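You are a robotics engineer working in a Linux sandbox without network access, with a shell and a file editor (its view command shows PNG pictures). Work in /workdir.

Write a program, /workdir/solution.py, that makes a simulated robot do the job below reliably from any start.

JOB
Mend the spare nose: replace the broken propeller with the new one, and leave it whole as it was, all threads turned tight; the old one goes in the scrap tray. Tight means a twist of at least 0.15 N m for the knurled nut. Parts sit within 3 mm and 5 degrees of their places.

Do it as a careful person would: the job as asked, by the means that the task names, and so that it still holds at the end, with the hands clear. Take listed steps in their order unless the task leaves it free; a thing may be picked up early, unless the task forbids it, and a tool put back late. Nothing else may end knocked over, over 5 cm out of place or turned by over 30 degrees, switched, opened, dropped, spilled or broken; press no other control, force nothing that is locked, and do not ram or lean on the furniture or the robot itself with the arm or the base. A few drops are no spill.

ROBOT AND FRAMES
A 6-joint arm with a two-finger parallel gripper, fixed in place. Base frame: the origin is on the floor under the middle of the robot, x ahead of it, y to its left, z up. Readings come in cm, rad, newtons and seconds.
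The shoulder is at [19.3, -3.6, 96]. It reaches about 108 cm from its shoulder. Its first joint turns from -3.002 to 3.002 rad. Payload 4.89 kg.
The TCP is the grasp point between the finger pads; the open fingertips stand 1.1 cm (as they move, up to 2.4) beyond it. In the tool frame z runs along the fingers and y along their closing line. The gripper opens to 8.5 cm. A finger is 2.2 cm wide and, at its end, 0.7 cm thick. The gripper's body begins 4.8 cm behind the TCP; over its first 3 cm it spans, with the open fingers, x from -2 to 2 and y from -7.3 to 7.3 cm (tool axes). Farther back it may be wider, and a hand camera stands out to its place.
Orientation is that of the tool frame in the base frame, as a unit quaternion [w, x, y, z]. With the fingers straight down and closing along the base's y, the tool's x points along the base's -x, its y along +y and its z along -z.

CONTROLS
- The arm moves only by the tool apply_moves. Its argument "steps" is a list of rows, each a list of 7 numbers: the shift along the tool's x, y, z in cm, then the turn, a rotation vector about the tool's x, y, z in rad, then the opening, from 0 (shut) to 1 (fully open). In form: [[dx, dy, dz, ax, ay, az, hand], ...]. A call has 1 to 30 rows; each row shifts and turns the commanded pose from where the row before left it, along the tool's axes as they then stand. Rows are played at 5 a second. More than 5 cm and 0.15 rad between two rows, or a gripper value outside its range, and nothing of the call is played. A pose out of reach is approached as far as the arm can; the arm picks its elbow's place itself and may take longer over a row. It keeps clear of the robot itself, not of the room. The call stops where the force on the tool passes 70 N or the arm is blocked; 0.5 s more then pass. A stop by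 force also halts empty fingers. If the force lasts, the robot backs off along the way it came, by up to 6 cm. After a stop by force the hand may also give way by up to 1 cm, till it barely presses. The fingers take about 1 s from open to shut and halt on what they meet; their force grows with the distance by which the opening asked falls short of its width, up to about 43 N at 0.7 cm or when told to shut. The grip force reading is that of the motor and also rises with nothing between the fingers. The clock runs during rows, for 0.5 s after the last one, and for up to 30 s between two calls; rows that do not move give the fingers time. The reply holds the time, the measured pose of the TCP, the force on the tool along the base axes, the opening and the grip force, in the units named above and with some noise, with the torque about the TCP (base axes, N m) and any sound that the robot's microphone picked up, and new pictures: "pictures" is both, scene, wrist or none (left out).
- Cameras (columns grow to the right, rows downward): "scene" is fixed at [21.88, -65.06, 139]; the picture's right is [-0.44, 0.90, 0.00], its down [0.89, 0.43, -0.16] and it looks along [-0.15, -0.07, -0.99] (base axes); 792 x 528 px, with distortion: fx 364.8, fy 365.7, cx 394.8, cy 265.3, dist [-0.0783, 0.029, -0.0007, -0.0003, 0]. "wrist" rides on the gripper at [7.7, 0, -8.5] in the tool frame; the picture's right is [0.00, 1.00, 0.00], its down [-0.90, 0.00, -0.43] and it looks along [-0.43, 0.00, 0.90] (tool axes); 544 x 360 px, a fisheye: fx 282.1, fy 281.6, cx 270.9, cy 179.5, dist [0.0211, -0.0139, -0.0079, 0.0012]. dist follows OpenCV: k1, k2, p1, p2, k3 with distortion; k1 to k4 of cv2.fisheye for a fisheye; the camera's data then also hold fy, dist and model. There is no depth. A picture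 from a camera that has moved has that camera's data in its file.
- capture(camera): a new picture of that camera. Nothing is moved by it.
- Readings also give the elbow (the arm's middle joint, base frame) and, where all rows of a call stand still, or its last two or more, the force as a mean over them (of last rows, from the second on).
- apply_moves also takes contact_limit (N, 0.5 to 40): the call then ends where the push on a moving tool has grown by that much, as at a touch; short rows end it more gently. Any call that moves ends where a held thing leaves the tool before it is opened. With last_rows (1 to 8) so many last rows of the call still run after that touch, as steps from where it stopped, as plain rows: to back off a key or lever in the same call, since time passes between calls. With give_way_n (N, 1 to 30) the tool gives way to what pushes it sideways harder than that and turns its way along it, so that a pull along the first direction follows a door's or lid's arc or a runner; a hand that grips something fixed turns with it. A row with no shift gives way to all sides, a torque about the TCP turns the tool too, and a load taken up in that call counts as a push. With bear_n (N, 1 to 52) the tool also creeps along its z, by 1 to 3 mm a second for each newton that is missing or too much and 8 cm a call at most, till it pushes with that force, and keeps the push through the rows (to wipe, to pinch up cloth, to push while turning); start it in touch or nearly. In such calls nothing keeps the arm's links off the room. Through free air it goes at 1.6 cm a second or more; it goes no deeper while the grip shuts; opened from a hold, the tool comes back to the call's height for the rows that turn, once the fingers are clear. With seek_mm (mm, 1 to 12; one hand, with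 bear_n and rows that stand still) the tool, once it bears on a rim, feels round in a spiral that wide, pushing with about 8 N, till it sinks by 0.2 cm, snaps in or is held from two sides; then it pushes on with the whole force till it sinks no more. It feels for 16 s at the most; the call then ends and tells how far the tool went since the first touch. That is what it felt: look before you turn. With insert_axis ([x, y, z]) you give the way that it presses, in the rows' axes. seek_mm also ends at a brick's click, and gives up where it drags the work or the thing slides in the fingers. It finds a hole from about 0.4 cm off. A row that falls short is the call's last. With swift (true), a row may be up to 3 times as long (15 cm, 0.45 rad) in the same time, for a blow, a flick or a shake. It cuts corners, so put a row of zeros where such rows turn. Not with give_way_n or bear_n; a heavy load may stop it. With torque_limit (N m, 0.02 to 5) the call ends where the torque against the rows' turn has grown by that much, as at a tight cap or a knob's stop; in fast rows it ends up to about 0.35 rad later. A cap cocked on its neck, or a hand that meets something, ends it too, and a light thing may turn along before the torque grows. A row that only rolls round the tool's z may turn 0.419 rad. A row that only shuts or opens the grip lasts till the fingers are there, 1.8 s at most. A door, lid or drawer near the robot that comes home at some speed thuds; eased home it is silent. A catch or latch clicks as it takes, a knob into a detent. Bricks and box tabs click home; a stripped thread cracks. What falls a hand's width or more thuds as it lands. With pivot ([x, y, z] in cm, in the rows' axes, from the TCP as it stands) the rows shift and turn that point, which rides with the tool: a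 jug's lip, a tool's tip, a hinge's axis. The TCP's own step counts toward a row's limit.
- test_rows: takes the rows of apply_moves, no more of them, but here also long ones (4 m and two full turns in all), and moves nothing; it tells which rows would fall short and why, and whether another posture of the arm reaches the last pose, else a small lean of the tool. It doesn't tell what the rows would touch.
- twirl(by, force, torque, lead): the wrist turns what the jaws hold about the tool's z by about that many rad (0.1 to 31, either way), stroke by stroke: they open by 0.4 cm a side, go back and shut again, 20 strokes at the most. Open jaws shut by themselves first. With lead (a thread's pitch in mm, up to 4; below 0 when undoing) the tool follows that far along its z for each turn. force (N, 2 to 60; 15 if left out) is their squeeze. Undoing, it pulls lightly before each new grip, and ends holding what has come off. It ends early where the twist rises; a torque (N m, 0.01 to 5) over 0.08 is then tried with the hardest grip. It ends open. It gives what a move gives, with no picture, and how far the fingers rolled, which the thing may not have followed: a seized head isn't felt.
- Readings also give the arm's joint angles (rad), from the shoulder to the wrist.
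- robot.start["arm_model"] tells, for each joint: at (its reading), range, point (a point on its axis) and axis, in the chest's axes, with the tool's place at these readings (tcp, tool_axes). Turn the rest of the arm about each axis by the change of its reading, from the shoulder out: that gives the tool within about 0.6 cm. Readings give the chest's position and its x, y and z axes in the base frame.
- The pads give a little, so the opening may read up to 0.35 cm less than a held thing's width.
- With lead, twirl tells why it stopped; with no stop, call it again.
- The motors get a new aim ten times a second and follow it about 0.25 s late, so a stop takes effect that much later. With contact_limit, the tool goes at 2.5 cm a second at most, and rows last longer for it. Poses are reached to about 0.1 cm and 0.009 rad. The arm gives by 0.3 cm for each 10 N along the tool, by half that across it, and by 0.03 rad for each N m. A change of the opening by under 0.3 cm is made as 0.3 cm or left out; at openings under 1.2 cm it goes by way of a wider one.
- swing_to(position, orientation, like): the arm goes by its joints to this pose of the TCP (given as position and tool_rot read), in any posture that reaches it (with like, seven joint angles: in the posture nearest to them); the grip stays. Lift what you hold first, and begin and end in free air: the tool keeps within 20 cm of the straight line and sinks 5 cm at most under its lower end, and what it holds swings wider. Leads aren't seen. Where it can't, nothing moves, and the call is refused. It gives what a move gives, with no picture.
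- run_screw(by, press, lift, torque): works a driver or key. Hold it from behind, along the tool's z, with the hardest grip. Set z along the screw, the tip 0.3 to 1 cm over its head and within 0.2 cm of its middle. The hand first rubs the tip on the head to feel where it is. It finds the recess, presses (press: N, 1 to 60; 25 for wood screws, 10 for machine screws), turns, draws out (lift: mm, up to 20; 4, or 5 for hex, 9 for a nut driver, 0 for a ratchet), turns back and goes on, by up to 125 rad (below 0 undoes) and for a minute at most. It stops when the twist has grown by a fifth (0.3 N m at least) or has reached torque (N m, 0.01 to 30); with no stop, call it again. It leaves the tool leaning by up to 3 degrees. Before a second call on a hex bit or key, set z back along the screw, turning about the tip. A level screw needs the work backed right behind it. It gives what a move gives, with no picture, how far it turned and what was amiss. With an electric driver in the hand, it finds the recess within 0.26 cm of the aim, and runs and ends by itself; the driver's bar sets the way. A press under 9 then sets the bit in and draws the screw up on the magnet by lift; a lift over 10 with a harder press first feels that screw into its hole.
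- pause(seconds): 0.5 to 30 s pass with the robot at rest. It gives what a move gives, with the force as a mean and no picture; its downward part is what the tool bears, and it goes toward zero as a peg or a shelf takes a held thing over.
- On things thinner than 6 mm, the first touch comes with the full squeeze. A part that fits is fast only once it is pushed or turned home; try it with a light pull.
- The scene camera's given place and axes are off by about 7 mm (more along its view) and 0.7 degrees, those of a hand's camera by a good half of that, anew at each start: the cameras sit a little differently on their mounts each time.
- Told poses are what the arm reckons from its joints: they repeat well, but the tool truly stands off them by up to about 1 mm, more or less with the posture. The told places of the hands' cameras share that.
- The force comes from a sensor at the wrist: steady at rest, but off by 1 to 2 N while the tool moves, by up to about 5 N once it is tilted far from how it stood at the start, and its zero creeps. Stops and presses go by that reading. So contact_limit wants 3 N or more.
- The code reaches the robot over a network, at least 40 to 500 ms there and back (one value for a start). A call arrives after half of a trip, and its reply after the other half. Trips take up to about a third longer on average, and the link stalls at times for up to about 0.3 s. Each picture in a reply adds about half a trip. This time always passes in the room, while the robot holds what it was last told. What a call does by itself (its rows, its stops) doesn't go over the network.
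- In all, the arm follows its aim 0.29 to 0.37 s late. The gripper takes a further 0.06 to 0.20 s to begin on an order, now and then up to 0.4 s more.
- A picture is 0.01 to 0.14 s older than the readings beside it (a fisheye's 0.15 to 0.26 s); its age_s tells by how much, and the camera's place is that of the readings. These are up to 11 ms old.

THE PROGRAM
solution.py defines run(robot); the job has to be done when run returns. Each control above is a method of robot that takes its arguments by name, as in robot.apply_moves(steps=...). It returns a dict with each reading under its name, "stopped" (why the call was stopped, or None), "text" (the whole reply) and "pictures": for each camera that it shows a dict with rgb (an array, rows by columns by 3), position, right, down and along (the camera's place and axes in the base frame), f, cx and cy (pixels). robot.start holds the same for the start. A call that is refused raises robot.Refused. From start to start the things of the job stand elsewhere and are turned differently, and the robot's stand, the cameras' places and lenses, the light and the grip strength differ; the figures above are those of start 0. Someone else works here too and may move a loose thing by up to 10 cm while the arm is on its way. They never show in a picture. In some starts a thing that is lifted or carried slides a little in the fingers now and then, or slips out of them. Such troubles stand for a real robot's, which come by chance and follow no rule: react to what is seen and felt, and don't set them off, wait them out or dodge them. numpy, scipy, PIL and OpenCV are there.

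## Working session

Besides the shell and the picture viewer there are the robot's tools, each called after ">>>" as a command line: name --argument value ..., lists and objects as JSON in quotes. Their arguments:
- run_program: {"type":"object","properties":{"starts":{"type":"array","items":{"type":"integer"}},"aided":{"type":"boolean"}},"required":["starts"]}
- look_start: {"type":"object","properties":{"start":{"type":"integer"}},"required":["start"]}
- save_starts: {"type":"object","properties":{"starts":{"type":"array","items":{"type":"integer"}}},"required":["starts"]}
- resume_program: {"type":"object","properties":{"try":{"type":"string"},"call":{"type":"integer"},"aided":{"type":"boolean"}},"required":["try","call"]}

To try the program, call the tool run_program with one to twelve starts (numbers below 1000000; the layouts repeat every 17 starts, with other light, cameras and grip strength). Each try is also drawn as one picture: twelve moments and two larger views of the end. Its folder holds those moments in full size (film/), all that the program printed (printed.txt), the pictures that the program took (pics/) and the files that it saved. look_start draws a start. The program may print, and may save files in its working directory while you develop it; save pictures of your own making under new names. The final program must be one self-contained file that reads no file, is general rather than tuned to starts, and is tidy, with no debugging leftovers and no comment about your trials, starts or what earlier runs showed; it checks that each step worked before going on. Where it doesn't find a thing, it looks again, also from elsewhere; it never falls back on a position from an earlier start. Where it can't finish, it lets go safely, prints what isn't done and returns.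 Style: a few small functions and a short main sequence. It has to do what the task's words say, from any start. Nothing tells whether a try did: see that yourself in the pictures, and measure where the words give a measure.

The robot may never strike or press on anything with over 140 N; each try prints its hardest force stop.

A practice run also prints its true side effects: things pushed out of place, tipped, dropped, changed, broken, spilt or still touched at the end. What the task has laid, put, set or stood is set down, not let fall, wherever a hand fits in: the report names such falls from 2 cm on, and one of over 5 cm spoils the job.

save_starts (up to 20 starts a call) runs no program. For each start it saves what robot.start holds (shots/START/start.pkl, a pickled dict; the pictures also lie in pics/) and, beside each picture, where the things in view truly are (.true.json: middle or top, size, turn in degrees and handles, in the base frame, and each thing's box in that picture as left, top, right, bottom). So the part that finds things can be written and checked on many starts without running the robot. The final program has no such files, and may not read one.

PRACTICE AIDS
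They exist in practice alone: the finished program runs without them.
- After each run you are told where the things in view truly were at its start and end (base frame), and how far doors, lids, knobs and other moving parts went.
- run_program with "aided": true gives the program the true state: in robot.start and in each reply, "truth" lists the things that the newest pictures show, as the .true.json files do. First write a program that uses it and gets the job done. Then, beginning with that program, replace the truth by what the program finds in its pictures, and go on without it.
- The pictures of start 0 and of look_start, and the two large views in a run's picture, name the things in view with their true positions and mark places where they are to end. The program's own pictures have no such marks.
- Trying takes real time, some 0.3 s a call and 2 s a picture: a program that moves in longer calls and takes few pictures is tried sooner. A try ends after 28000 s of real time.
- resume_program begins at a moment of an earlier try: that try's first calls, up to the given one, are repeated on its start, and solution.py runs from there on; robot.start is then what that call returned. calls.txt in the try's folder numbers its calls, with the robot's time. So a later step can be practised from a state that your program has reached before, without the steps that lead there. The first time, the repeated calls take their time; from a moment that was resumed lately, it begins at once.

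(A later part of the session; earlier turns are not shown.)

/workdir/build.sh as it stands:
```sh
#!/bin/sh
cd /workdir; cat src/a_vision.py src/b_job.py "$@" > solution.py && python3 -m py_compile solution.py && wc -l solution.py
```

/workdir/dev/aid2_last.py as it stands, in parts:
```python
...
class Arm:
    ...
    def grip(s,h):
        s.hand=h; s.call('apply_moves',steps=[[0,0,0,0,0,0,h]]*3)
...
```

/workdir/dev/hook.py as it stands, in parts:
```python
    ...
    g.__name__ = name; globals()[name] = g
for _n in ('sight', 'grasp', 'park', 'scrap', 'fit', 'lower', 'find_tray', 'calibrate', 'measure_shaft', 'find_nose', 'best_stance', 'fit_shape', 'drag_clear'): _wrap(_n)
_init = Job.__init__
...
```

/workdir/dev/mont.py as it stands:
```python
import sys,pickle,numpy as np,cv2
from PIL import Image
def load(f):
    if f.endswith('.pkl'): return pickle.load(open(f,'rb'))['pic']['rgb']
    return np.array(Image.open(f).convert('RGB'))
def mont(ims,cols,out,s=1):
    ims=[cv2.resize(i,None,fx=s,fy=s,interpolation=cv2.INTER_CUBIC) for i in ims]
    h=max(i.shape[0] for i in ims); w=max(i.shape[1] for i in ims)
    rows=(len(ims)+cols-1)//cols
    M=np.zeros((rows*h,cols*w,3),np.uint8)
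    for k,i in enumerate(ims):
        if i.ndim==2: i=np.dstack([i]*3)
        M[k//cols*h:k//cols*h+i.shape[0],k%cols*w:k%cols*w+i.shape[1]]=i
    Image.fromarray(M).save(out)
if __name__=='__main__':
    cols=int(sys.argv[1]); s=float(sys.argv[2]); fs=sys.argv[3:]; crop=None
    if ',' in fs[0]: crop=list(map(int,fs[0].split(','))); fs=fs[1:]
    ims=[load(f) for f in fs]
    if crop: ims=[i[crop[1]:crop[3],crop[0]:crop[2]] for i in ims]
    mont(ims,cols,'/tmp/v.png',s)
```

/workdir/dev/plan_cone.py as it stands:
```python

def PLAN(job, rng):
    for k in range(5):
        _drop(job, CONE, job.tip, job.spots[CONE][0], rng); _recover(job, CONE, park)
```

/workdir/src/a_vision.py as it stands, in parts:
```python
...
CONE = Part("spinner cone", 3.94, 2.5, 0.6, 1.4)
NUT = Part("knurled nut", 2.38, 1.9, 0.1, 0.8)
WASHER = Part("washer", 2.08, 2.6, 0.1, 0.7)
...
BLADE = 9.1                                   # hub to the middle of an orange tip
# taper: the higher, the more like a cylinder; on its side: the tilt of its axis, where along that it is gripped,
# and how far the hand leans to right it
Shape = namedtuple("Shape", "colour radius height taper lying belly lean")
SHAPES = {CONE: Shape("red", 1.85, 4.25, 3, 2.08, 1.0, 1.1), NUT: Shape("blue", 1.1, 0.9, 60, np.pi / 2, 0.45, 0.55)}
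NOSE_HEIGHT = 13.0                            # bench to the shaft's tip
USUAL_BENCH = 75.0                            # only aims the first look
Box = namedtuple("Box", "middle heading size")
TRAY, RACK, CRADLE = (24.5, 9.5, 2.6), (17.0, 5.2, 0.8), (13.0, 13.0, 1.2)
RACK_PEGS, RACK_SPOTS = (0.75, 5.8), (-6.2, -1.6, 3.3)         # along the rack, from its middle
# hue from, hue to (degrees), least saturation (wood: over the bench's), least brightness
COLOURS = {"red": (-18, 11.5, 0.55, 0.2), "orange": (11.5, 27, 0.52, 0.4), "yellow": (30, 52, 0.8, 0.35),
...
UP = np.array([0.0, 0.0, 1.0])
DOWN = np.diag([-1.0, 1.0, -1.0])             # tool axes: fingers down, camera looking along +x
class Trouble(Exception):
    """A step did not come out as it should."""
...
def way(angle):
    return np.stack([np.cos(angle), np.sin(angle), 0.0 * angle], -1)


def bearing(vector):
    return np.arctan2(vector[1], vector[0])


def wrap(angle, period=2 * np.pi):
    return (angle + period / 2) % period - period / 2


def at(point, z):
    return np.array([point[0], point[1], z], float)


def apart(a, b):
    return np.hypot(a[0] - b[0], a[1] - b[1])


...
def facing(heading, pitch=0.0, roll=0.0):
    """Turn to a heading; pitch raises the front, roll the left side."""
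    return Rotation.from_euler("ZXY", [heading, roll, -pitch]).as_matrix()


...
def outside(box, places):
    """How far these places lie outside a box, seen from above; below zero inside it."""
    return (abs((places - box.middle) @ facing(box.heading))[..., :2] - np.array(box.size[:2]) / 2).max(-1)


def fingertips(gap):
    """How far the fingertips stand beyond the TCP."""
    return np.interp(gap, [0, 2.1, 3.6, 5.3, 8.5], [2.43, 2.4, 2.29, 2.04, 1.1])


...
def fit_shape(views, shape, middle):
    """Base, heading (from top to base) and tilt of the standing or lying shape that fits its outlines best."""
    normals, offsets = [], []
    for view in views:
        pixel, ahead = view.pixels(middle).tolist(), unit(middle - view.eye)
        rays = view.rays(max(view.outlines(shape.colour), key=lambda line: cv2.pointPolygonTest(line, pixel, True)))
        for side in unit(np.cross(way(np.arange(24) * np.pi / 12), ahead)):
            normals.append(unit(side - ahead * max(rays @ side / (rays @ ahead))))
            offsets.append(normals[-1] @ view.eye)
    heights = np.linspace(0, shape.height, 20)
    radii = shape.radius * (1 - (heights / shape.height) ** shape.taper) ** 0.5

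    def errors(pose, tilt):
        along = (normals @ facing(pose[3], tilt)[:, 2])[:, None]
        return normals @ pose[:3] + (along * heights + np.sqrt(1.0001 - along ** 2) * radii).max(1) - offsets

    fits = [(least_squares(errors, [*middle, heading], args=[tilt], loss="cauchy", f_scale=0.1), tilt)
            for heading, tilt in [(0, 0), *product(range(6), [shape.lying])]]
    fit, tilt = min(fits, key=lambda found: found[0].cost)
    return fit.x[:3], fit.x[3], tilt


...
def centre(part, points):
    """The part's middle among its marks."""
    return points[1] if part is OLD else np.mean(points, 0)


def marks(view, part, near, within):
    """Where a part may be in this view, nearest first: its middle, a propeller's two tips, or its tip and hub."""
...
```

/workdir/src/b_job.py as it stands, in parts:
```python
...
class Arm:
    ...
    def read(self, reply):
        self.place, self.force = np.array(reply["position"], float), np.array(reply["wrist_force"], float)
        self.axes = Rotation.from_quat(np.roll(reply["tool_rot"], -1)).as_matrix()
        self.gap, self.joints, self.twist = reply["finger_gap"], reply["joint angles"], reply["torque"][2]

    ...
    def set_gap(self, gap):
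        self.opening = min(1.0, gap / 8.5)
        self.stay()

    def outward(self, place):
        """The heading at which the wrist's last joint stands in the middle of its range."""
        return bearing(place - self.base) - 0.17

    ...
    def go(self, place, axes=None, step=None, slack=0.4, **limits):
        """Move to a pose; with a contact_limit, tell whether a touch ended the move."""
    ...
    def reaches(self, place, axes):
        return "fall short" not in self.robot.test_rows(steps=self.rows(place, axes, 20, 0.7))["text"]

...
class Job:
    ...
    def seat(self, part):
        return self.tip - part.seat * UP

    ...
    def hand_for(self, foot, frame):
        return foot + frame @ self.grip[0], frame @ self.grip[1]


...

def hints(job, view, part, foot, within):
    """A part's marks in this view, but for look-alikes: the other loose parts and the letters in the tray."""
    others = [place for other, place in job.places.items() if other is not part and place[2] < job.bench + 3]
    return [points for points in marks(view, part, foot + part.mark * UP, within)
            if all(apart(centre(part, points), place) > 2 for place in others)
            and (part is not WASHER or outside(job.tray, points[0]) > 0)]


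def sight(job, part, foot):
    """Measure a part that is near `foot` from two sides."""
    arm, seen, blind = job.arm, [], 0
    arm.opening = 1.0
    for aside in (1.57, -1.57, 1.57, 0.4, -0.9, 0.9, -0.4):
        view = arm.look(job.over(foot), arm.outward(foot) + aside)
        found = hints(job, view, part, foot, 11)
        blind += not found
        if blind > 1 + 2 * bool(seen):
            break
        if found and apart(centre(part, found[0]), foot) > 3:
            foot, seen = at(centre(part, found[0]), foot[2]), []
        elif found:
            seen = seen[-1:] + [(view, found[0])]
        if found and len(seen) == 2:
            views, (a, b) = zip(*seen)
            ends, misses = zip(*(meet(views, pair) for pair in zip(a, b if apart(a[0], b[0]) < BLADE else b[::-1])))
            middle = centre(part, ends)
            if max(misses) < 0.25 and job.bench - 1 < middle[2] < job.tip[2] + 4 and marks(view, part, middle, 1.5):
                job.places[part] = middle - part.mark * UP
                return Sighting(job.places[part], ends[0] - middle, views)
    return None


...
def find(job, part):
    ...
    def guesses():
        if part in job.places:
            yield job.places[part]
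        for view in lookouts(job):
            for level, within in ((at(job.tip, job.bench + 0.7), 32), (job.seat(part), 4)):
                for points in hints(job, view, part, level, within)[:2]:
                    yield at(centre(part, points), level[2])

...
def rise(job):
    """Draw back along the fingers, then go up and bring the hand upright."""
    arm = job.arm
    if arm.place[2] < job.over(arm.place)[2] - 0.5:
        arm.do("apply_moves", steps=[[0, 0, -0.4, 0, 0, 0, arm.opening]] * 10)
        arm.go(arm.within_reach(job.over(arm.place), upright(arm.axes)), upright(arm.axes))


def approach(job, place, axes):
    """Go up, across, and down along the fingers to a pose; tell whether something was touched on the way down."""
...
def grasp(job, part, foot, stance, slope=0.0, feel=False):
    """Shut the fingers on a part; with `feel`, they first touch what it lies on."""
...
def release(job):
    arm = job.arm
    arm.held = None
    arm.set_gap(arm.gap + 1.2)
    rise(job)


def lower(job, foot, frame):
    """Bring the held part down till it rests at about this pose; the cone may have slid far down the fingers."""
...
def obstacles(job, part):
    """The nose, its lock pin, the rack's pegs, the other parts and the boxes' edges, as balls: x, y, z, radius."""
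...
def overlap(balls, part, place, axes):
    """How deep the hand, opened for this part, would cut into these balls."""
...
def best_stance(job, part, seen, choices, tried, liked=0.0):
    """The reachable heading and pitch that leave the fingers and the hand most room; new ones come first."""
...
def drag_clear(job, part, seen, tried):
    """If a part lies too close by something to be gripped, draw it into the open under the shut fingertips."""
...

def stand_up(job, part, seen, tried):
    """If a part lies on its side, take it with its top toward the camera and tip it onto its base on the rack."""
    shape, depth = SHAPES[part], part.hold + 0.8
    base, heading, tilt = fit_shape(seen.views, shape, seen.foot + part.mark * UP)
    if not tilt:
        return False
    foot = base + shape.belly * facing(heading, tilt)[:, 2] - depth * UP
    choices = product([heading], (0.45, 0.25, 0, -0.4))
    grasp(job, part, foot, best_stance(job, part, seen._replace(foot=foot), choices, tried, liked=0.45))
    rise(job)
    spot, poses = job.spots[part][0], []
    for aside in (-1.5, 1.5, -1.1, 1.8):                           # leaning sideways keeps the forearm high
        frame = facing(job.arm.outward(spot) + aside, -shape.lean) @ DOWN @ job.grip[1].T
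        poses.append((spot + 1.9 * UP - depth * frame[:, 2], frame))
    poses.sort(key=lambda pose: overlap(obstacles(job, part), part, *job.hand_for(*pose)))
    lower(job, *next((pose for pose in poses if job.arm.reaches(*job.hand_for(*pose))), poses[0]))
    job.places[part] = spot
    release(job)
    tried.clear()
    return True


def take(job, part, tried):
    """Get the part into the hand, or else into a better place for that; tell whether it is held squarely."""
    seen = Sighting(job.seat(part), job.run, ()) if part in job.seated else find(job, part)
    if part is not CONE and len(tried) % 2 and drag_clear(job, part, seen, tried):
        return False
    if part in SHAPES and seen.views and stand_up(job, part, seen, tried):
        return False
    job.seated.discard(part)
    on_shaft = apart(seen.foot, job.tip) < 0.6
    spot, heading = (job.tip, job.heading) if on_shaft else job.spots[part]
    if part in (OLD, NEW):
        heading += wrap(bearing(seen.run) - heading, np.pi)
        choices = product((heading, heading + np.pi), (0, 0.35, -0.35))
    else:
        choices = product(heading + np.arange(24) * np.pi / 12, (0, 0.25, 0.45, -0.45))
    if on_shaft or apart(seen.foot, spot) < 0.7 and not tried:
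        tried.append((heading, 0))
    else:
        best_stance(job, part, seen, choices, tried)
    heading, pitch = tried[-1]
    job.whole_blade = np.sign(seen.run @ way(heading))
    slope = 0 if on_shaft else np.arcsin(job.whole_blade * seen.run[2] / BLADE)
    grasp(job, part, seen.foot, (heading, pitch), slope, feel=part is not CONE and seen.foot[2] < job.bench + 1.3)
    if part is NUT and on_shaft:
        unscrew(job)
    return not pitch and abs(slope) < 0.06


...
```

```bash
cd /workdir && cp src/a_vision.py dev/a_vision_v55.py && cp src/b_job.py dev/b_job_v55.py && python3 - <<'E'
p='src/a_vision.py'; s=open(p).read()
s=s.replace('''# taper: the higher, the more like a cylinder; on its side: the tilt of its axis, where along that it is gripped,
# and how far the hand leans to right it
Shape = namedtuple("Shape", "colour radius height taper lying belly lean")
SHAPES = {CONE: Shape("red", 1.85, 4.25, 3, 2.08, 1.0, 1.1), NUT: Shape("blue", 1.1, 0.9, 60, np.pi / 2, 0.45, 0.55)}
''','''# taper: the higher, the more like a cylinder; on its side: the tilt of its axis, where along that it is gripped,
# and how far the hand leans to right it; steady: the most tilt from which it falls back onto its base
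Shape = namedtuple("Shape", "colour radius height taper lying belly lean steady")
SHAPES = {CONE: Shape("red", 1.85, 4.25, 3, 2.08, 1.0, 1.1, 0.6),
          NUT: Shape("blue", 1.1, 0.9, 60, np.pi / 2, 0.45, 0.55, 1.1)}
''')
s=s.replace('''of the standing or lying shape that fits''','''of the standing, lying or propped shape that fits''')
s=s.replace("[shape.lying])]]","[shape.lying, shape.lying + 0.28])]]")
open(p,'w').write(s)
p='src/b_job.py'; s=open(p).read()
old=s[s.index('def stand_up('):s.index('def take(')]
new='''def stand_up(job, part, seen, tried):
    """If a part lies on its side, take it with its top toward the camera and tip it onto its base on the rack.

    Where the hand cannot lean far enough for that, it lays the part there for a better grip.
    """
    shape, depth = SHAPES[part], part.hold + 0.8
    base, heading, tilt = fit_shape(seen.views, shape, seen.foot + part.mark * UP)
    if not tilt:
        return False
    foot = base + shape.belly * facing(heading, tilt)[:, 2] - depth * UP
    choices = product([heading], (0.45, 0.25, 0, -0.4))
    _, pitch = best_stance(job, part, seen._replace(foot=foot), choices, tried, liked=0.45)
    grasp(job, part, foot, (heading, pitch))
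    rise(job)
    lean = shape.lean if tilt - pitch - shape.lean < shape.steady else tilt - pitch - shape.lying
    spot, poses = job.spots[part][0], []
    for aside in (-1.5, 1.5, -1.1, 1.8):                           # leaning sideways keeps the forearm high
        frame = facing(job.arm.outward(spot) + aside, -lean) @ DOWN @ job.grip[1].T
        poses.append((spot + 1.9 * UP - depth * frame[:, 2], frame))
    poses.sort(key=lambda pose: overlap(obstacles(job, part), part, *job.hand_for(*pose)))
    lower(job, *next((pose for pose in poses if job.arm.reaches(*job.hand_for(*pose))), poses[0]))
    job.places[part] = spot
    release(job)
    tried.clear()
    return True


'''
s=s.replace(old,new)
open(p,'w').write(s)
E
awk 'length>120' src/*.py; ./build.sh dev/hook.py dev/drops.py dev/plan_cone.py
```

```text
1059 solution.py
```

>>> run_program --starts '[317,313,314,315,319,320]' --aided true

```text
start 317: the program ran to its end; ended at 1041 s after 607 calls; force stops 0; side effects: none; picture: runs/056_start317/film.png
truly, at the start (base frame, cm): new propeller middle [31.0, -67.8, 76.5], turned -45.0 degrees; spinner cone middle [24.0, -82.0, 86.8], turned -135.0 degrees; broken propeller middle [23.0, -82.9, 83.9], turned -135.0 degrees; scrap tray top [4.9, -90.6, 74.4], turned -124.0 degrees
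truly, at the end (base frame, cm): new propeller middle [31.0, -67.8, 76.5], turned -45.0 degrees; knurled nut middle [24.0, -82.0, 85.6], turned -135.0 degrees; spinner cone middle [15.8, -78.1, 75.7], turned 147.0 degrees; broken propeller middle [23.0, -82.9, 83.9], turned -135.0 degrees; scrap tray top [4.7, -90.8, 74.4], turned -123.0 degrees; red tape gun middle [40.8, -58.6, 76.9], turned -43.0 degrees; scrap tray middle [4.7, -90.8, 75.3], turned -123.0 degrees
truly, parts that move: brown carton right top flap turns from 90 (shut) to 0 (open) degrees: -0 at the start, -0 to -0 on the way, -0 at the end; brown carton right wall turns from 90 (shut) to 0 (open) degrees: 2 at the start, 2 to 2 on the way, 2 at the end; brown carton right bottom flap turns from 90 (shut) to 0 (open) degrees: -0 at the start, -0 to -0 on the way, -0 at the end; brown carton back wall turns from 90 (shut) to 0 (open) degrees: 178 at the start, 178 to 178 on the way, 178 at the end; brown carton back bottom flap turns from 90 (shut) to 0 (open) degrees: 0 at the start, 0 to 0 on the way, 0 at the end; brown carton back top flap turns from 90 (shut) to 0 (open) degrees: 0 at the start, 0 to 0 on the way, 0 at the end
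[62] DROPPED spinner cone u -8.8 v -0.8 z [72.1, 79.2] tilt 119 yaw 123.0
[90] spinner cone: something is in the way
[162]    recovered in 100 u -14.4 v -6.4 z [74.8, 79.3] tilt 0 yaw -137.0
[187] DROPPED spinner cone u -14.1 v -14.9 z [72.3, 79.1] tilt 119 yaw 135.0
[285]    recovered in 98 u -14.5 v -6.3 z [74.8, 79.3] tilt 0 yaw -18.0
[310] DROPPED spinner cone u -8.6 v -5.1 z [73.2, 78.5] tilt 96 yaw 60.0
[358] spinner cone: it slipped out of the fingers
[378] spinner cone: something is in the way of the hand
[395] spinner cone: something is in the way of the hand
[412] spinner cone: something is in the way of the hand
[429] spinner cone: something is in the way of the hand
[446] spinner cone: something is in the way of the hand
[463] spinner cone: something is in the way of the hand
[480] spinner cone: something is in the way of the hand
[497] spinner cone: something is in the way of the hand
[514] spinner cone: something is in the way of the hand
[531] spinner cone: something is in the way of the hand
[548] spinner cone: something is in the way of the hand
[565] spinner cone: something is in the way of the hand
[582] spinner cone: something is in the way of the hand
[599] spinner cone: something is in the way of the hand
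[603] FAILED gave up on the spinner cone

start 313: the program ran to its end; ended at 887 s after 378 calls; force stops 0; side effects: none; picture: runs/056_start313/film.png
truly, at the start (base frame, cm): new propeller middle [54.9, -26.0, 76.5], turned 0.0 degrees; spinner cone middle [59.9, -41.0, 86.8], turned -90.0 degrees; broken propeller middle [59.9, -42.3, 83.9], turned -90.0 degrees; scrap tray top [49.5, -59.1, 74.4], turned -87.0 degrees
truly, at the end (base frame, cm): new propeller middle [54.9, -26.0, 76.5], turned 0.0 degrees; knurled nut middle [59.9, -41.0, 85.6], turned -90.0 degrees; spinner cone middle [46.5, -46.5, 76.5], turned -58.0 degrees; broken propeller middle [59.9, -42.3, 83.9], turned -90.0 degrees; scrap tray top [49.5, -59.1, 74.4], turned -87.0 degrees; red tape gun middle [55.3, -12.6, 76.9], turned 2.0 degrees; scrap tray middle [49.5, -59.1, 75.3], turned -87.0 degrees
truly, parts that move: brown carton right wall turns from 90 (shut) to 0 (open) degrees: 2 at the start, 2 to 2 on the way, 2 at the end; brown carton right top flap turns from 90 (shut) to 0 (open) degrees: -0 at the start, -0 to -0 on the way, -0 at the end; brown carton right bottom flap turns from 90 (shut) to 0 (open) degrees: -0 at the start, -0 to -0 on the way, -0 at the end; brown carton back wall turns from 90 (shut) to 0 (open) degrees: 178 at the start, 178 to 178 on the way, 178 at the end; brown carton back top flap turns from 90 (shut) to 0 (open) degrees: 0 at the start, 0 to 0 on the way, 0 at the end; brown carton back bottom flap turns from 90 (shut) to 0 (open) degrees: 0 at the start, 0 to 0 on the way, 0 at the end
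[39] DROPPED spinner cone u -8.9 v -5.6 z [72.8, 78.6] tilt 119 yaw -92.0
[375] FAILED gave up on the spinner cone

start 314: the program ran to its end; ended at 941 s after 387 calls; force stops 0; side effects: none; picture: runs/056_start314/film.png
truly, at the start (base frame, cm): new propeller middle [59.9, -31.0, 76.5], turned 0.0 degrees; spinner cone middle [64.9, -46.0, 86.8], turned -90.0 degrees; broken propeller middle [64.9, -47.3, 83.9], turned -90.0 degrees; scrap tray top [63.7, -67.7, 74.4], turned -89.0 degrees; red tape gun middle [60.3, -17.6, 76.9], turned 2.0 degrees; brown carton back wall middle [57.4, 4.3, 75.0], turned to 178.0 degrees (shut 90.0, open 0.0); brown carton back bottom flap middle [49.5, 4.3, 75.0], turned to 0.0 degrees (shut 90.0, open 0.0); brown carton back top flap middle [65.3, 4.3, 75.0], turned to 0.0 degrees (shut 90.0, open 0.0)
truly, at the end (base frame, cm): new propeller middle [59.9, -31.0, 76.5], turned 0.0 degrees; knurled nut middle [64.9, -46.0, 85.6], turned -90.0 degrees; spinner cone middle [42.6, -70.9, 75.7], turned -23.0 degrees; broken propeller middle [64.9, -47.3, 83.9], turned -90.0 degrees; scrap tray top [63.7, -67.7, 74.4], turned -89.0 degrees; red tape gun middle [60.3, -17.6, 76.9], turned 2.0 degrees
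truly, parts that move: brown carton back wall turns from 90 (shut) to 0 (open) degrees: 178 at the start, 178 to 178 on the way, 178 at the end; brown carton back bottom flap turns from 90 (shut) to 0 (open) degrees: 0 at the start, 0 to 0 on the way, 0 at the end; brown carton back top flap turns from 90 (shut) to 0 (open) degrees: 0 at the start, 0 to 0 on the way, 0 at the end; brown carton right wall turns from 90 (shut) to 0 (open) degrees: 2 at the start, 2 to 2 on the way, 2 at the end; brown carton right top flap turns from 90 (shut) to 0 (open) degrees: -0 at the start, -0 to -0 on the way, -0 at the end; brown carton right bottom flap turns from 90 (shut) to 0 (open) degrees: -0 at the start, -0 to -0 on the way, -0 at the end; brown carton front bottom flap turns from 90 (shut) to 0 (open) degrees: 0 at the start, 0 to 0 on the way, 0 at the end; brown carton left bottom flap turns from 90 (shut) to 0 (open) degrees: 0 at the start, 0 to 0 on the way, 0 at the end
[48] DROPPED spinner cone u -9.3 v 4.8 z [72.8, 78.6] tilt 120 yaw 124.0
[149] spinner cone: it slipped out of the fingers
[313] spinner cone: it slipped out of the fingers
[353] spinner cone: it slipped out of the fingers
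[384] FAILED the spinner cone is nowhere to be seen

start 315: the program ran to its end; ended at 611 s after 379 calls; force stops 0; side effects: none; picture: runs/056_start315/film.png
truly, at the start (base frame, cm): new propeller middle [27.5, -71.3, 76.5], turned -45.0 degrees; spinner cone middle [20.4, -85.5, 86.8], turned -135.0 degrees; broken propeller middle [19.5, -86.4, 83.9], turned -135.0 degrees; scrap tray top [1.2, -92.2, 74.4], turned -120.0 degrees
truly, at the end (base frame, cm): new propeller middle [27.5, -71.3, 76.5], turned -45.0 degrees; thick washer middle [20.4, -85.5, 84.7], turned -135.0 degrees; knurled nut middle [20.4, -85.5, 85.6], turned -135.0 degrees; spinner cone middle [6.9, -79.8, 76.5], turned -100.0 degrees; broken propeller middle [19.5, -86.4, 83.9], turned -135.0 degrees; scrap tray top [1.2, -92.2, 74.4], turned -120.0 degrees; red tape gun middle [37.2, -62.1, 76.9], turned -43.0 degrees; scrap tray middle [1.2, -92.2, 75.3], turned -120.0 degrees
truly, parts that move: brown carton right wall turns from 90 (shut) to 0 (open) degrees: 2 at the start, 2 to 2 on the way, 2 at the end; brown carton right top flap turns from 90 (shut) to 0 (open) degrees: -0 at the start, -0 to -0 on the way, -0 at the end; brown carton right bottom flap turns from 90 (shut) to 0 (open) degrees: -0 at the start, -0 to -0 on the way, -0 at the end; brown carton back wall turns from 90 (shut) to 0 (open) degrees: 178 at the start, 178 to 178 on the way, 178 at the end; brown carton back top flap turns from 90 (shut) to 0 (open) degrees: 0 at the start, 0 to 0 on the way, 0 at the end; brown carton back bottom flap turns from 90 (shut) to 0 (open) degrees: 0 at the start, 0 to 0 on the way, 0 at the end
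[57] DROPPED spinner cone u -10.1 v 2.7 z [72.6, 78.7] tilt 119 yaw 96.0
[75] spinner cone: something is in the way of the fingers
[94] spinner cone: something is in the way of the fingers
[113] spinner cone: something is in the way of the fingers
[132] spinner cone: something is in the way of the fingers
[151] spinner cone: something is in the way of the fingers
[170] spinner cone: something is in the way of the fingers
[189] spinner cone: something is in the way of the fingers
[208] spinner cone: something is in the way of the fingers
[227] spinner cone: something is in the way of the fingers
[246] spinner cone: something is in the way of the fingers
[265] spinner cone: something is in the way of the fingers
[284] spinner cone: something is in the way of the fingers
[303] spinner cone: something is in the way of the fingers
[322] spinner cone: something is in the way of the fingers
[341] spinner cone: something is in the way of the fingers
[375] FAILED gave up on the spinner cone

start 319: the program ran to its end; ended at 595 s after 328 calls; force stops 0; side effects: none; picture: runs/056_start319/film.png
truly, at the start (base frame, cm): new propeller middle [24.0, -60.7, 76.5], turned -45.0 degrees; spinner cone middle [16.9, -74.9, 86.8], turned -135.0 degrees; broken propeller middle [15.9, -75.8, 83.9], turned -135.0 degrees; scrap tray top [-2.5, -84.4, 74.4], turned -139.0 degrees
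truly, at the end (base frame, cm): new propeller middle [24.0, -60.7, 76.5], turned -45.0 degrees; knurled nut middle [16.9, -74.9, 85.6], turned -135.0 degrees; spinner cone middle [8.7, -70.7, 75.7], turned -180.0 degrees; broken propeller middle [16.0, -75.9, 83.9], turned -132.0 degrees; red tape gun middle [33.7, -51.5, 76.9], turned -43.0 degrees; scrap tray middle [-2.5, -84.4, 75.3], turned -139.0 degrees
truly, parts that move: brown carton right top flap turns from 90 (shut) to 0 (open) degrees: -0 at the start, -0 to -0 on the way, -0 at the end; brown carton right wall turns from 90 (shut) to 0 (open) degrees: 2 at the start, 2 to 2 on the way, 2 at the end; brown carton right bottom flap turns from 90 (shut) to 0 (open) degrees: -0 at the start, -0 to -0 on the way, -0 at the end; brown carton back wall turns from 90 (shut) to 0 (open) degrees: 178 at the start, 178 to 178 on the way, 178 at the end; brown carton back top flap turns from 90 (shut) to 0 (open) degrees: 0 at the start, 0 to 0 on the way, 0 at the end; brown carton back bottom flap turns from 90 (shut) to 0 (open) degrees: 0 at the start, 0 to 0 on the way, 0 at the end
[51] DROPPED spinner cone u -8.8 v -2.8 z [72.4, 79.0] tilt 121 yaw -180.0
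[65] spinner cone: something is in the way of the hand
[83] spinner cone: something is in the way of the fingers
[98] spinner cone: something is in the way of the hand
[116] spinner cone: something is in the way of the fingers
[133] spinner cone: something is in the way of the hand
[150] spinner cone: something is in the way of the hand
[165] spinner cone: something is in the way of the hand
[183] spinner cone: something is in the way of the fingers
[202] spinner cone: something is in the way of the fingers
[219] spinner cone: something is in the way of the hand
[234] spinner cone: something is in the way of the hand
[252] spinner cone: something is in the way of the fingers
[271] spinner cone: something is in the way of the fingers
[288] spinner cone: something is in the way of the hand
[303] spinner cone: something is in the way of the hand
[321] spinner cone: something is in the way of the fingers
[325] FAILED gave up on the spinner cone

start 320: the program ran to its end; ended at 166 s after 90 calls; force stops 0; side effects: prop spinner on the floor; picture: runs/056_start320/film.png
truly, at the start (base frame, cm): new propeller middle [27.5, -64.3, 76.5], turned -45.0 degrees; spinner cone middle [20.4, -78.4, 86.8], turned -135.0 degrees; broken propeller middle [19.5, -79.4, 83.9], turned -135.0 degrees; scrap tray top [13.5, -91.9, 74.4], turned -131.0 degrees
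truly, at the end (base frame, cm): new propeller middle [27.5, -64.3, 76.5], turned -45.0 degrees; knurled nut middle [20.4, -78.4, 85.6], turned -135.0 degrees; spinner cone middle [-66.1, -2.2, 2.3], turned 130.0 degrees; broken propeller middle [19.5, -79.4, 83.9], turned -135.0 degrees; scrap tray top [13.5, -91.9, 74.4], turned -131.0 degrees; red tape gun middle [37.2, -55.1, 76.9], turned -43.0 degrees; scrap tray middle [13.5, -91.9, 75.3], turned -131.0 degrees
truly, parts that move: brown carton right top flap turns from 90 (shut) to 0 (open) degrees: -0 at the start, -0 to -0 on the way, -0 at the end; brown carton right wall turns from 90 (shut) to 0 (open) degrees: 2 at the start, 2 to 2 on the way, 2 at the end; brown carton right bottom flap turns from 90 (shut) to 0 (open) degrees: -0 at the start, -0 to -0 on the way, -0 at the end; brown carton back wall turns from 90 (shut) to 0 (open) degrees: 178 at the start, 178 to 178 on the way, 178 at the end; brown carton back top flap turns from 90 (shut) to 0 (open) degrees: 0 at the start, 0 to 0 on the way, 0 at the end; brown carton back bottom flap turns from 90 (shut) to 0 (open) degrees: 0 at the start, 0 to 0 on the way, 0 at the end
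[61] DROPPED spinner cone u -114.9 v -7.5 z [0.0, 4.5] tilt 0 yaw 130.0
[87] FAILED the spinner cone is nowhere to be seen
```

```bash
cd /workdir && f() { awk '/DROPPED/{f=1} f' runs/056_start$1/log.txt | grep "truth\|fit_shape (\|best_stance (\|^LOWER\|PRINT\|limit': [45]\}\|test" | sed 's/np.float64//g' | cut -c1-150 | head -$2; }; f 313 26; echo; f 314 24; echo; f 315 30
```

```text
PRINT DROPPED spinner cone u -8.9 v -5.6 z [72.8, 78.6] tilt 119 yaw -92.0
    truth [51.1, -46.5, 75.7] [72.8, 78.6] -92.0 119
 -> fit_shape (array([ 49.22, -46.54,  76.45]), (3.147850482722342), 2.08)
 -> best_stance ((3.147850482722342), 0)
  #48 apply 92.9 [50.14, -46.51, 78.9] [0.1, 0.6, 0.2] 0.01 5.44 q7 2.1 {'contact_limit': 5}
  #49 apply 95.8 [49.98, -46.43, 77.35] [0.0, 0.3, 0.0] 0.0 5.44 q7 2.1 {'contact_limit': 4}
LOWER [ 45.52 -47.16  75.11] 
  #56 apply 110.9 [45.46, -47.24, 81.43] [0.0, 0.7, -0.3] 0.0 3.94 q7 1.5 {'contact_limit': 5}
  #57 apply 116.2 [45.43, -47.24, 78.2] [-0.1, -0.4, 0.5] 0.0 3.94 q7 1.5 {'contact_limit': 4}
    truth [46.5, -46.6, 76.5] [73.4, 79.5] -58.0 119
 -> fit_shape (array([ 44.93, -47.84,  77.2 ]), (3.7518861247547806), 2.08)
 -> best_stance ((3.7518861247547806), 0.25)
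  #69 apply 143.6 [45.87, -47.12, 79.83] [-0.7, -0.2, 0.3] 0.01 5.44 q7 1.5 {'contact_limit': 5}
  #70 apply 146.7 [45.48, -47.35, 78.27] [-0.5, 1.1, 0.5] 0.04 5.44 q7 1.5 {'contact_limit': 4}
LOWER [ 45.52 -47.16  75.11] 
  #77 apply 161.3 [45.58, -47.13, 81.67] [-0.9, 0.3, 0.4] 0.02 3.94 q7 1.6 {'contact_limit': 5}
  #78 apply 167.1 [45.39, -47.27, 78.31] [-1.0, 0.1, 1.2] 0.03 3.94 q7 1.5 {'contact_limit': 4}
    truth [46.4, -46.6, 76.5] [73.4, 79.5] -59.0 119
 -> fit_shape (array([ 44.84, -47.75,  77.24]), (3.731607014904413), 2.08)
 -> best_stance ((3.731607014904413), 0.25)
  #90 apply 194.5 [45.82, -47.16, 79.89] [-1.0, -0.2, 0.8] 0.02 5.51 q7 1.6 {'contact_limit': 5}
  #91 apply 197.6 [45.51, -47.19, 78.41] [-0.2, 0.1, 0.5] 0.0 5.51 q7 1.6 {'contact_limit': 4}
LOWER [ 45.52 -47.16  75.11] 
  #98 apply 212.2 [45.52, -47.16, 81.71] [-0.4, 0.6, 0.4] 0.02 3.94 q7 1.5 {'contact_limit': 5}
  #99 apply 217.8 [45.6, -47.12, 78.42] [-0.7, 0.0, 1.0] 0.03 3.94 q7 1.5 {'contact_limit': 4}
    truth [46.5, -46.5, 76.5] [73.4, 79.5] -59.0 119

PRINT DROPPED spinner cone u -9.3 v 4.8 z [72.8, 78.6] tilt 120 yaw 124.0
    truth [55.7, -41.3, 75.7] [72.8, 78.6] 124.0 120
 -> fit_shape (array([ 54.71, -39.68,  76.66]), (2.1202047657650582), 2.08)
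 -> best_stance ((2.1202047657650582), 0.25)
  #60 apply 107.6 [55.33, -40.76, 79.24] [0.1, -0.3, -0.6] 0.01 5.4 q7 -3.0 {'contact_limit': 5}
  #61 apply 110.7 [55.14, -40.45, 77.81] [0.4, -0.2, -1.0] 0.0 5.4 q7 -3.0 {'contact_limit': 4}
LOWER [ 50.49 -52.28  75.  ] 
  #69 apply 133.6 [50.38, -52.24, 81.45] [-0.3, -0.1, 0.2] 0.03 3.97 q7 1.6 {'contact_limit': 5}
  #70 apply 139.1 [50.48, -52.2, 78.59] [-0.4, 0.0, 0.8] 0.04 3.97 q7 1.6 {'contact_limit': 4}
    truth [51.0, -51.4, 76.5] [73.2, 79.7] -121.0 119
 -> fit_shape (array([ 49.42, -52.39,  77.01]), (3.6375444737473366), 2.08)
 -> best_stance ((3.6375444737473366), 0.25)
  #82 apply 168.1 [50.49, -51.82, 79.6] [-0.8, 0.4, 0.9] 0.04 5.43 q7 1.7 {'contact_limit': 5}
  #83 apply 171.2 [50.16, -51.97, 78.2] [-0.4, 0.1, 1.0] 0.03 5.43 q7 1.7 {'contact_limit': 4}
LOWER [ 50.49 -52.28  75.  ] 
  #90 apply 186.5 [50.4, -52.37, 81.5] [-0.8, -0.3, 0.7] 0.02 3.89 q7 1.6 {'contact_limit': 5}
  #91 apply 192.5 [50.47, -52.37, 78.17] [-1.0, -0.9, 1.7] 0.03 3.89 q7 1.6 {'contact_limit': 4}
    truth [51.4, -51.7, 76.5] [73.2, 79.7] -113.0 119
 -> fit_shape (array([ 49.92, -52.94,  77.13]), (3.760439518629391), 2.08)
 -> best_stance ((3.760439518629391), 0.25)
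  #103 apply 221.7 [50.92, -52.16, 79.69] [-0.1, -0.6, 0.9] 0.02 5.43 q7 1.5 {'contact_limit': 5}
  #104 apply 224.8 [50.56, -52.55, 78.35] [-1.1, -0.3, 0.8] 0.04 5.43 q7 1.5 {'contact_limit': 4}
LOWER [ 50.49 -52.28  75.  ] 
  #111 apply 240.2 [50.45, -52.23, 81.48] [-0.4, -1.1, 1.2] 0.0 3.89 q7 1.6 {'contact_limit': 5}

PRINT DROPPED spinner cone u -10.1 v 2.7 z [72.6, 78.7] tilt 119 yaw 96.0
    truth [15.1, -76.5, 75.7] [72.6, 78.7] 96.0 119
 -> fit_shape (array([ 16.92, -76.22,  76.48]), (0.18359101071334932), 2.08)
 -> best_stance ((0.18359101071334932), 0.45)
  #73 apply 100.4 [15.0, -76.57, 79.08] [-1.2, 1.1, 0.3] -0.04 5.44 q7 -2.0 {'contact_limit': 5}
  #74 apply 102.3 [15.2, -76.54, 78.62] [-1.3, 1.4, 0.6] -0.04 5.44 q7 -2.0 {'contact_limit': 4}
PRINT spinner cone: something is in the way of the fingers
    truth [15.1, -76.5, 75.7] [72.6, 78.7] 96.0 119
 -> fit_shape (array([ 16.9 , -76.19,  76.51]), (0.19056139803967823), 2.08)
 -> best_stance ((0.19056139803967823), 0.25)
  #92 apply 132.4 [15.76, -76.33, 79.16] [-0.8, 0.2, -0.3] 0.02 5.44 q7 -1.9 {'contact_limit': 5}
  #93 apply 133.8 [15.81, -76.38, 79.0] [-0.8, 0.9, 0.4] 0.01 5.44 q7 -1.9 {'contact_limit': 4}
PRINT spinner cone: something is in the way of the fingers
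    truth [15.1, -76.5, 75.7] [72.6, 78.7] 96.0 119
 -> fit_shape (array([ 16.91, -76.21,  76.5 ]), (0.18471539903221093), 2.08)
 -> best_stance ((0.18471539903221093), 0)
  #111 apply 163.6 [16.04, -76.35, 78.88] [0.3, 0.6, 1.4] 0.01 5.44 q7 -1.8 {'contact_limit': 5}
  #112 apply 164.9 [16.05, -76.35, 78.86] [0.3, 0.6, 0.7] 0.03 5.44 q7 -1.8 {'contact_limit': 4}
PRINT spinner cone: something is in the way of the fingers
    truth [15.1, -76.5, 75.7] [72.6, 78.7] 96.0 119
 -> fit_shape (array([ 16.93, -76.19,  76.47]), (0.19385835706328922), 2.08)
 -> best_stance ((0.19385835706328922), 0.45)
  #130 apply 194.8 [14.97, -76.56, 78.97] [-0.7, 0.6, -0.2] 0.01 5.44 q7 -2.0 {'contact_limit': 5}
  #131 apply 196.5 [15.17, -76.6, 78.65] [-2.0, 0.7, 0.3] -0.02 5.44 q7 -2.0 {'contact_limit': 4}
PRINT spinner cone: something is in the way of the fingers
    truth [15.1, -76.5, 75.7] [72.6, 78.7] 96.0 119
 -> fit_shape (array([ 16.9 , -76.18,  76.51]), (0.19937031566367738), 2.08)
 -> best_stance ((0.19937031566367738), 0.25)
  #149 apply 226.5 [15.69, -76.3, 79.23] [-0.5, 0.3, -0.3] 0.02 5.44 q7 -1.9 {'contact_limit': 5}
  #150 apply 227.9 [15.72, -76.35, 78.97] [-0.6, 1.0, 0.4] 0.02 5.44 q7 -1.9 {'contact_limit': 4}
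```

```bash
cd /workdir && g() { grep "  pic" runs/056_start$1/log.txt | tail -$2 | head -2 | awk -v s=$1 '{printf "runs/056_start%s/%03d.pkl ", s, $2}'; }; python3 dev/mont.py 2 1.1 $(g 315 3) $(g 319 3) $(g 317 3)
```

```text
(no output)
```

View /tmp/v.png

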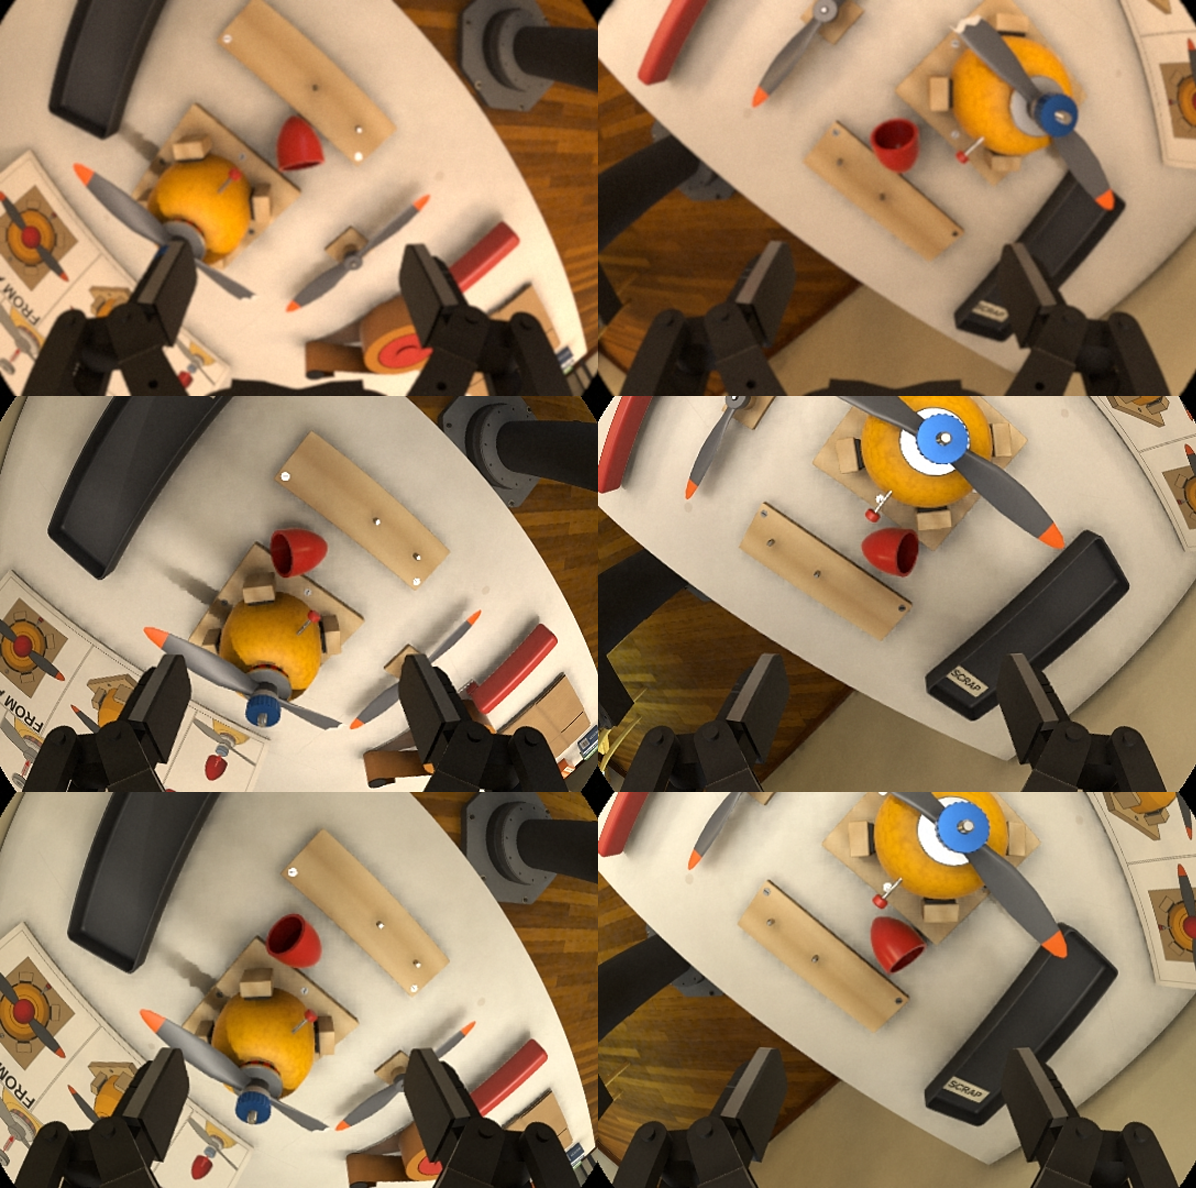

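```bash
cd /workdir && python3 - <<'E'
p='src/b_job.py'; s=open(p).read()
old=s[s.index('def stand_up('):s.index('def take(')]
new='''def push_clear(job, part, seen, tried):
    """If a part lies too close by the nose to be gripped, push it along the cradle's side with the shut fingers."""
    arm, offset = job.arm, job.tip - seen.foot
    if outside(job.cradle, seen.foot) > 5 or seen.foot[2] > job.bench + 3:
        return False
    heading = bearing(offset) + wrap(job.heading - bearing(offset), np.pi / 2)
    axes = facing(heading, 0.25) @ DOWN
    along = -np.sign(offset @ axes[:, 1]) * axes[:, 1]
    place = at(seen.foot, job.bench + CRADLE[2] + 0.5) - fingertips(0) * axes[:, 2]
    arm.set_gap(0)
    if approach(job, place - 4.5 * along, axes):
        raise Trouble("the fingers cannot get behind it")
    arm.go(place + along, step=0.2, contact_limit=4)
    job.places[part] = seen.foot + 4 * along
    rise(job)
    tried.clear()
    return True


def stand_up(job, part, seen, tried):
    """If a part lies on its side, take it with its top toward the camera and tip it onto its base on the rack.

    Where the grip to be had does not allow that, lay it on the rack with its base toward the nose, for a better one.
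    """
    shape, depth, spot = SHAPES[part], part.hold + 0.8, job.spots[part][0]
    base, heading, tilt = fit_shape(seen.views, shape, seen.foot + part.mark * UP)
    if not tilt:
        return False
    foot = base + shape.belly * facing(heading, tilt)[:, 2] - depth * UP
    choices = [(heading, 0.45), *product((heading, heading + np.pi), (0.25, 0))]
    stance = best_stance(job, part, seen._replace(foot=foot), choices, tried, liked=0.45)
    grasp(job, part, foot, stance)
    rise(job)
    if (stance[0] == heading or part is NUT) and tilt - stance[1] - shape.lean < shape.steady:
        frames = [facing(job.arm.outward(spot) + aside, -shape.lean) @ DOWN @ job.grip[1].T
                  for aside in (-1.5, 1.5, -1.1, 1.8)]             # leaning sideways keeps the forearm high
    else:
        frames = [facing(bearing(job.tip - spot) + stance[0] - heading + aside) for aside in (0, 0.8, -0.8)]
    poses = [(spot + 1.9 * UP - depth * frame[:, 2], frame) for frame in frames]
    poses.sort(key=lambda pose: overlap(obstacles(job, part), part, *job.hand_for(*pose)))
    lower(job, *next((pose for pose in poses if job.arm.reaches(*job.hand_for(*pose))), poses[0]))
    job.places[part] = spot
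    release(job)
    tried.clear()
    return True


'''
s=s.replace(old,new)
s=s.replace("    if part is not CONE and len(tried) % 2 and drag_clear(job, part, seen, tried):","    if len(tried) % 2 and (push_clear if part is CONE else drag_clear)(job, part, seen, tried):")
s=s.replace('''            for level, within in ((at(job.tip, job.bench + 0.7), 32), (job.seat(part), 4)):
                for points in hints(job, view, part, level, within)[:2]:
''','''            for level, within in ((at(job.tip, job.bench + 0.7), 32 if part is WASHER else 45), (job.seat(part), 4)):
                for points in hints(job, view, part, level, within)[:3]:
''')
old=s[s.index('def hints('):s.index('def sight(')]
new='''def hints(job, view, part, foot, within):
    """A part's marks in this view, but for look-alikes: other loose parts, the leaflet, the letters in the tray."""
    others = [place for other, place in job.places.items() if other is not part and place[2] < job.bench + 3]
    back = way(bearing(job.tip - job.rack.middle)) if job.rack else np.zeros(3)
    return [points for points in marks(view, part, foot + part.mark * UP, within)
            if all(apart(centre(part, points), place) > 2 for place in others)
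            and (centre(part, points) - job.tip) @ back < LEAFLET
            and (part is not WASHER or outside(job.tray, points[0]) > 0)]


'''
s=s.replace(old,new)
open(p,'w').write(s)
p='src/a_vision.py'; s=open(p).read()
s=s.replace('''# hue from, hue to''','''LEAFLET = 15.0                                # it stands this far behind the shaft, seen from the rack
# hue from, hue to''')
open(p,'w').write(s)
p='dev/hook.py'; s=open(p).read()
s=s.replace("'drag_clear'):","'drag_clear', 'push_clear'):")
open(p,'w').write(s)
E
awk 'length>120' src/*.py; ./build.sh dev/hook.py dev/drops.py dev/plan_cone.py; grep -h -A8 leaflet shots/301/pics/*.true.json shots/40[0-3]/pics/000_scene.true.json 2>/dev/null | tr -d ' \n' | cut -c1-500
```

```text
1082 solution.py
```

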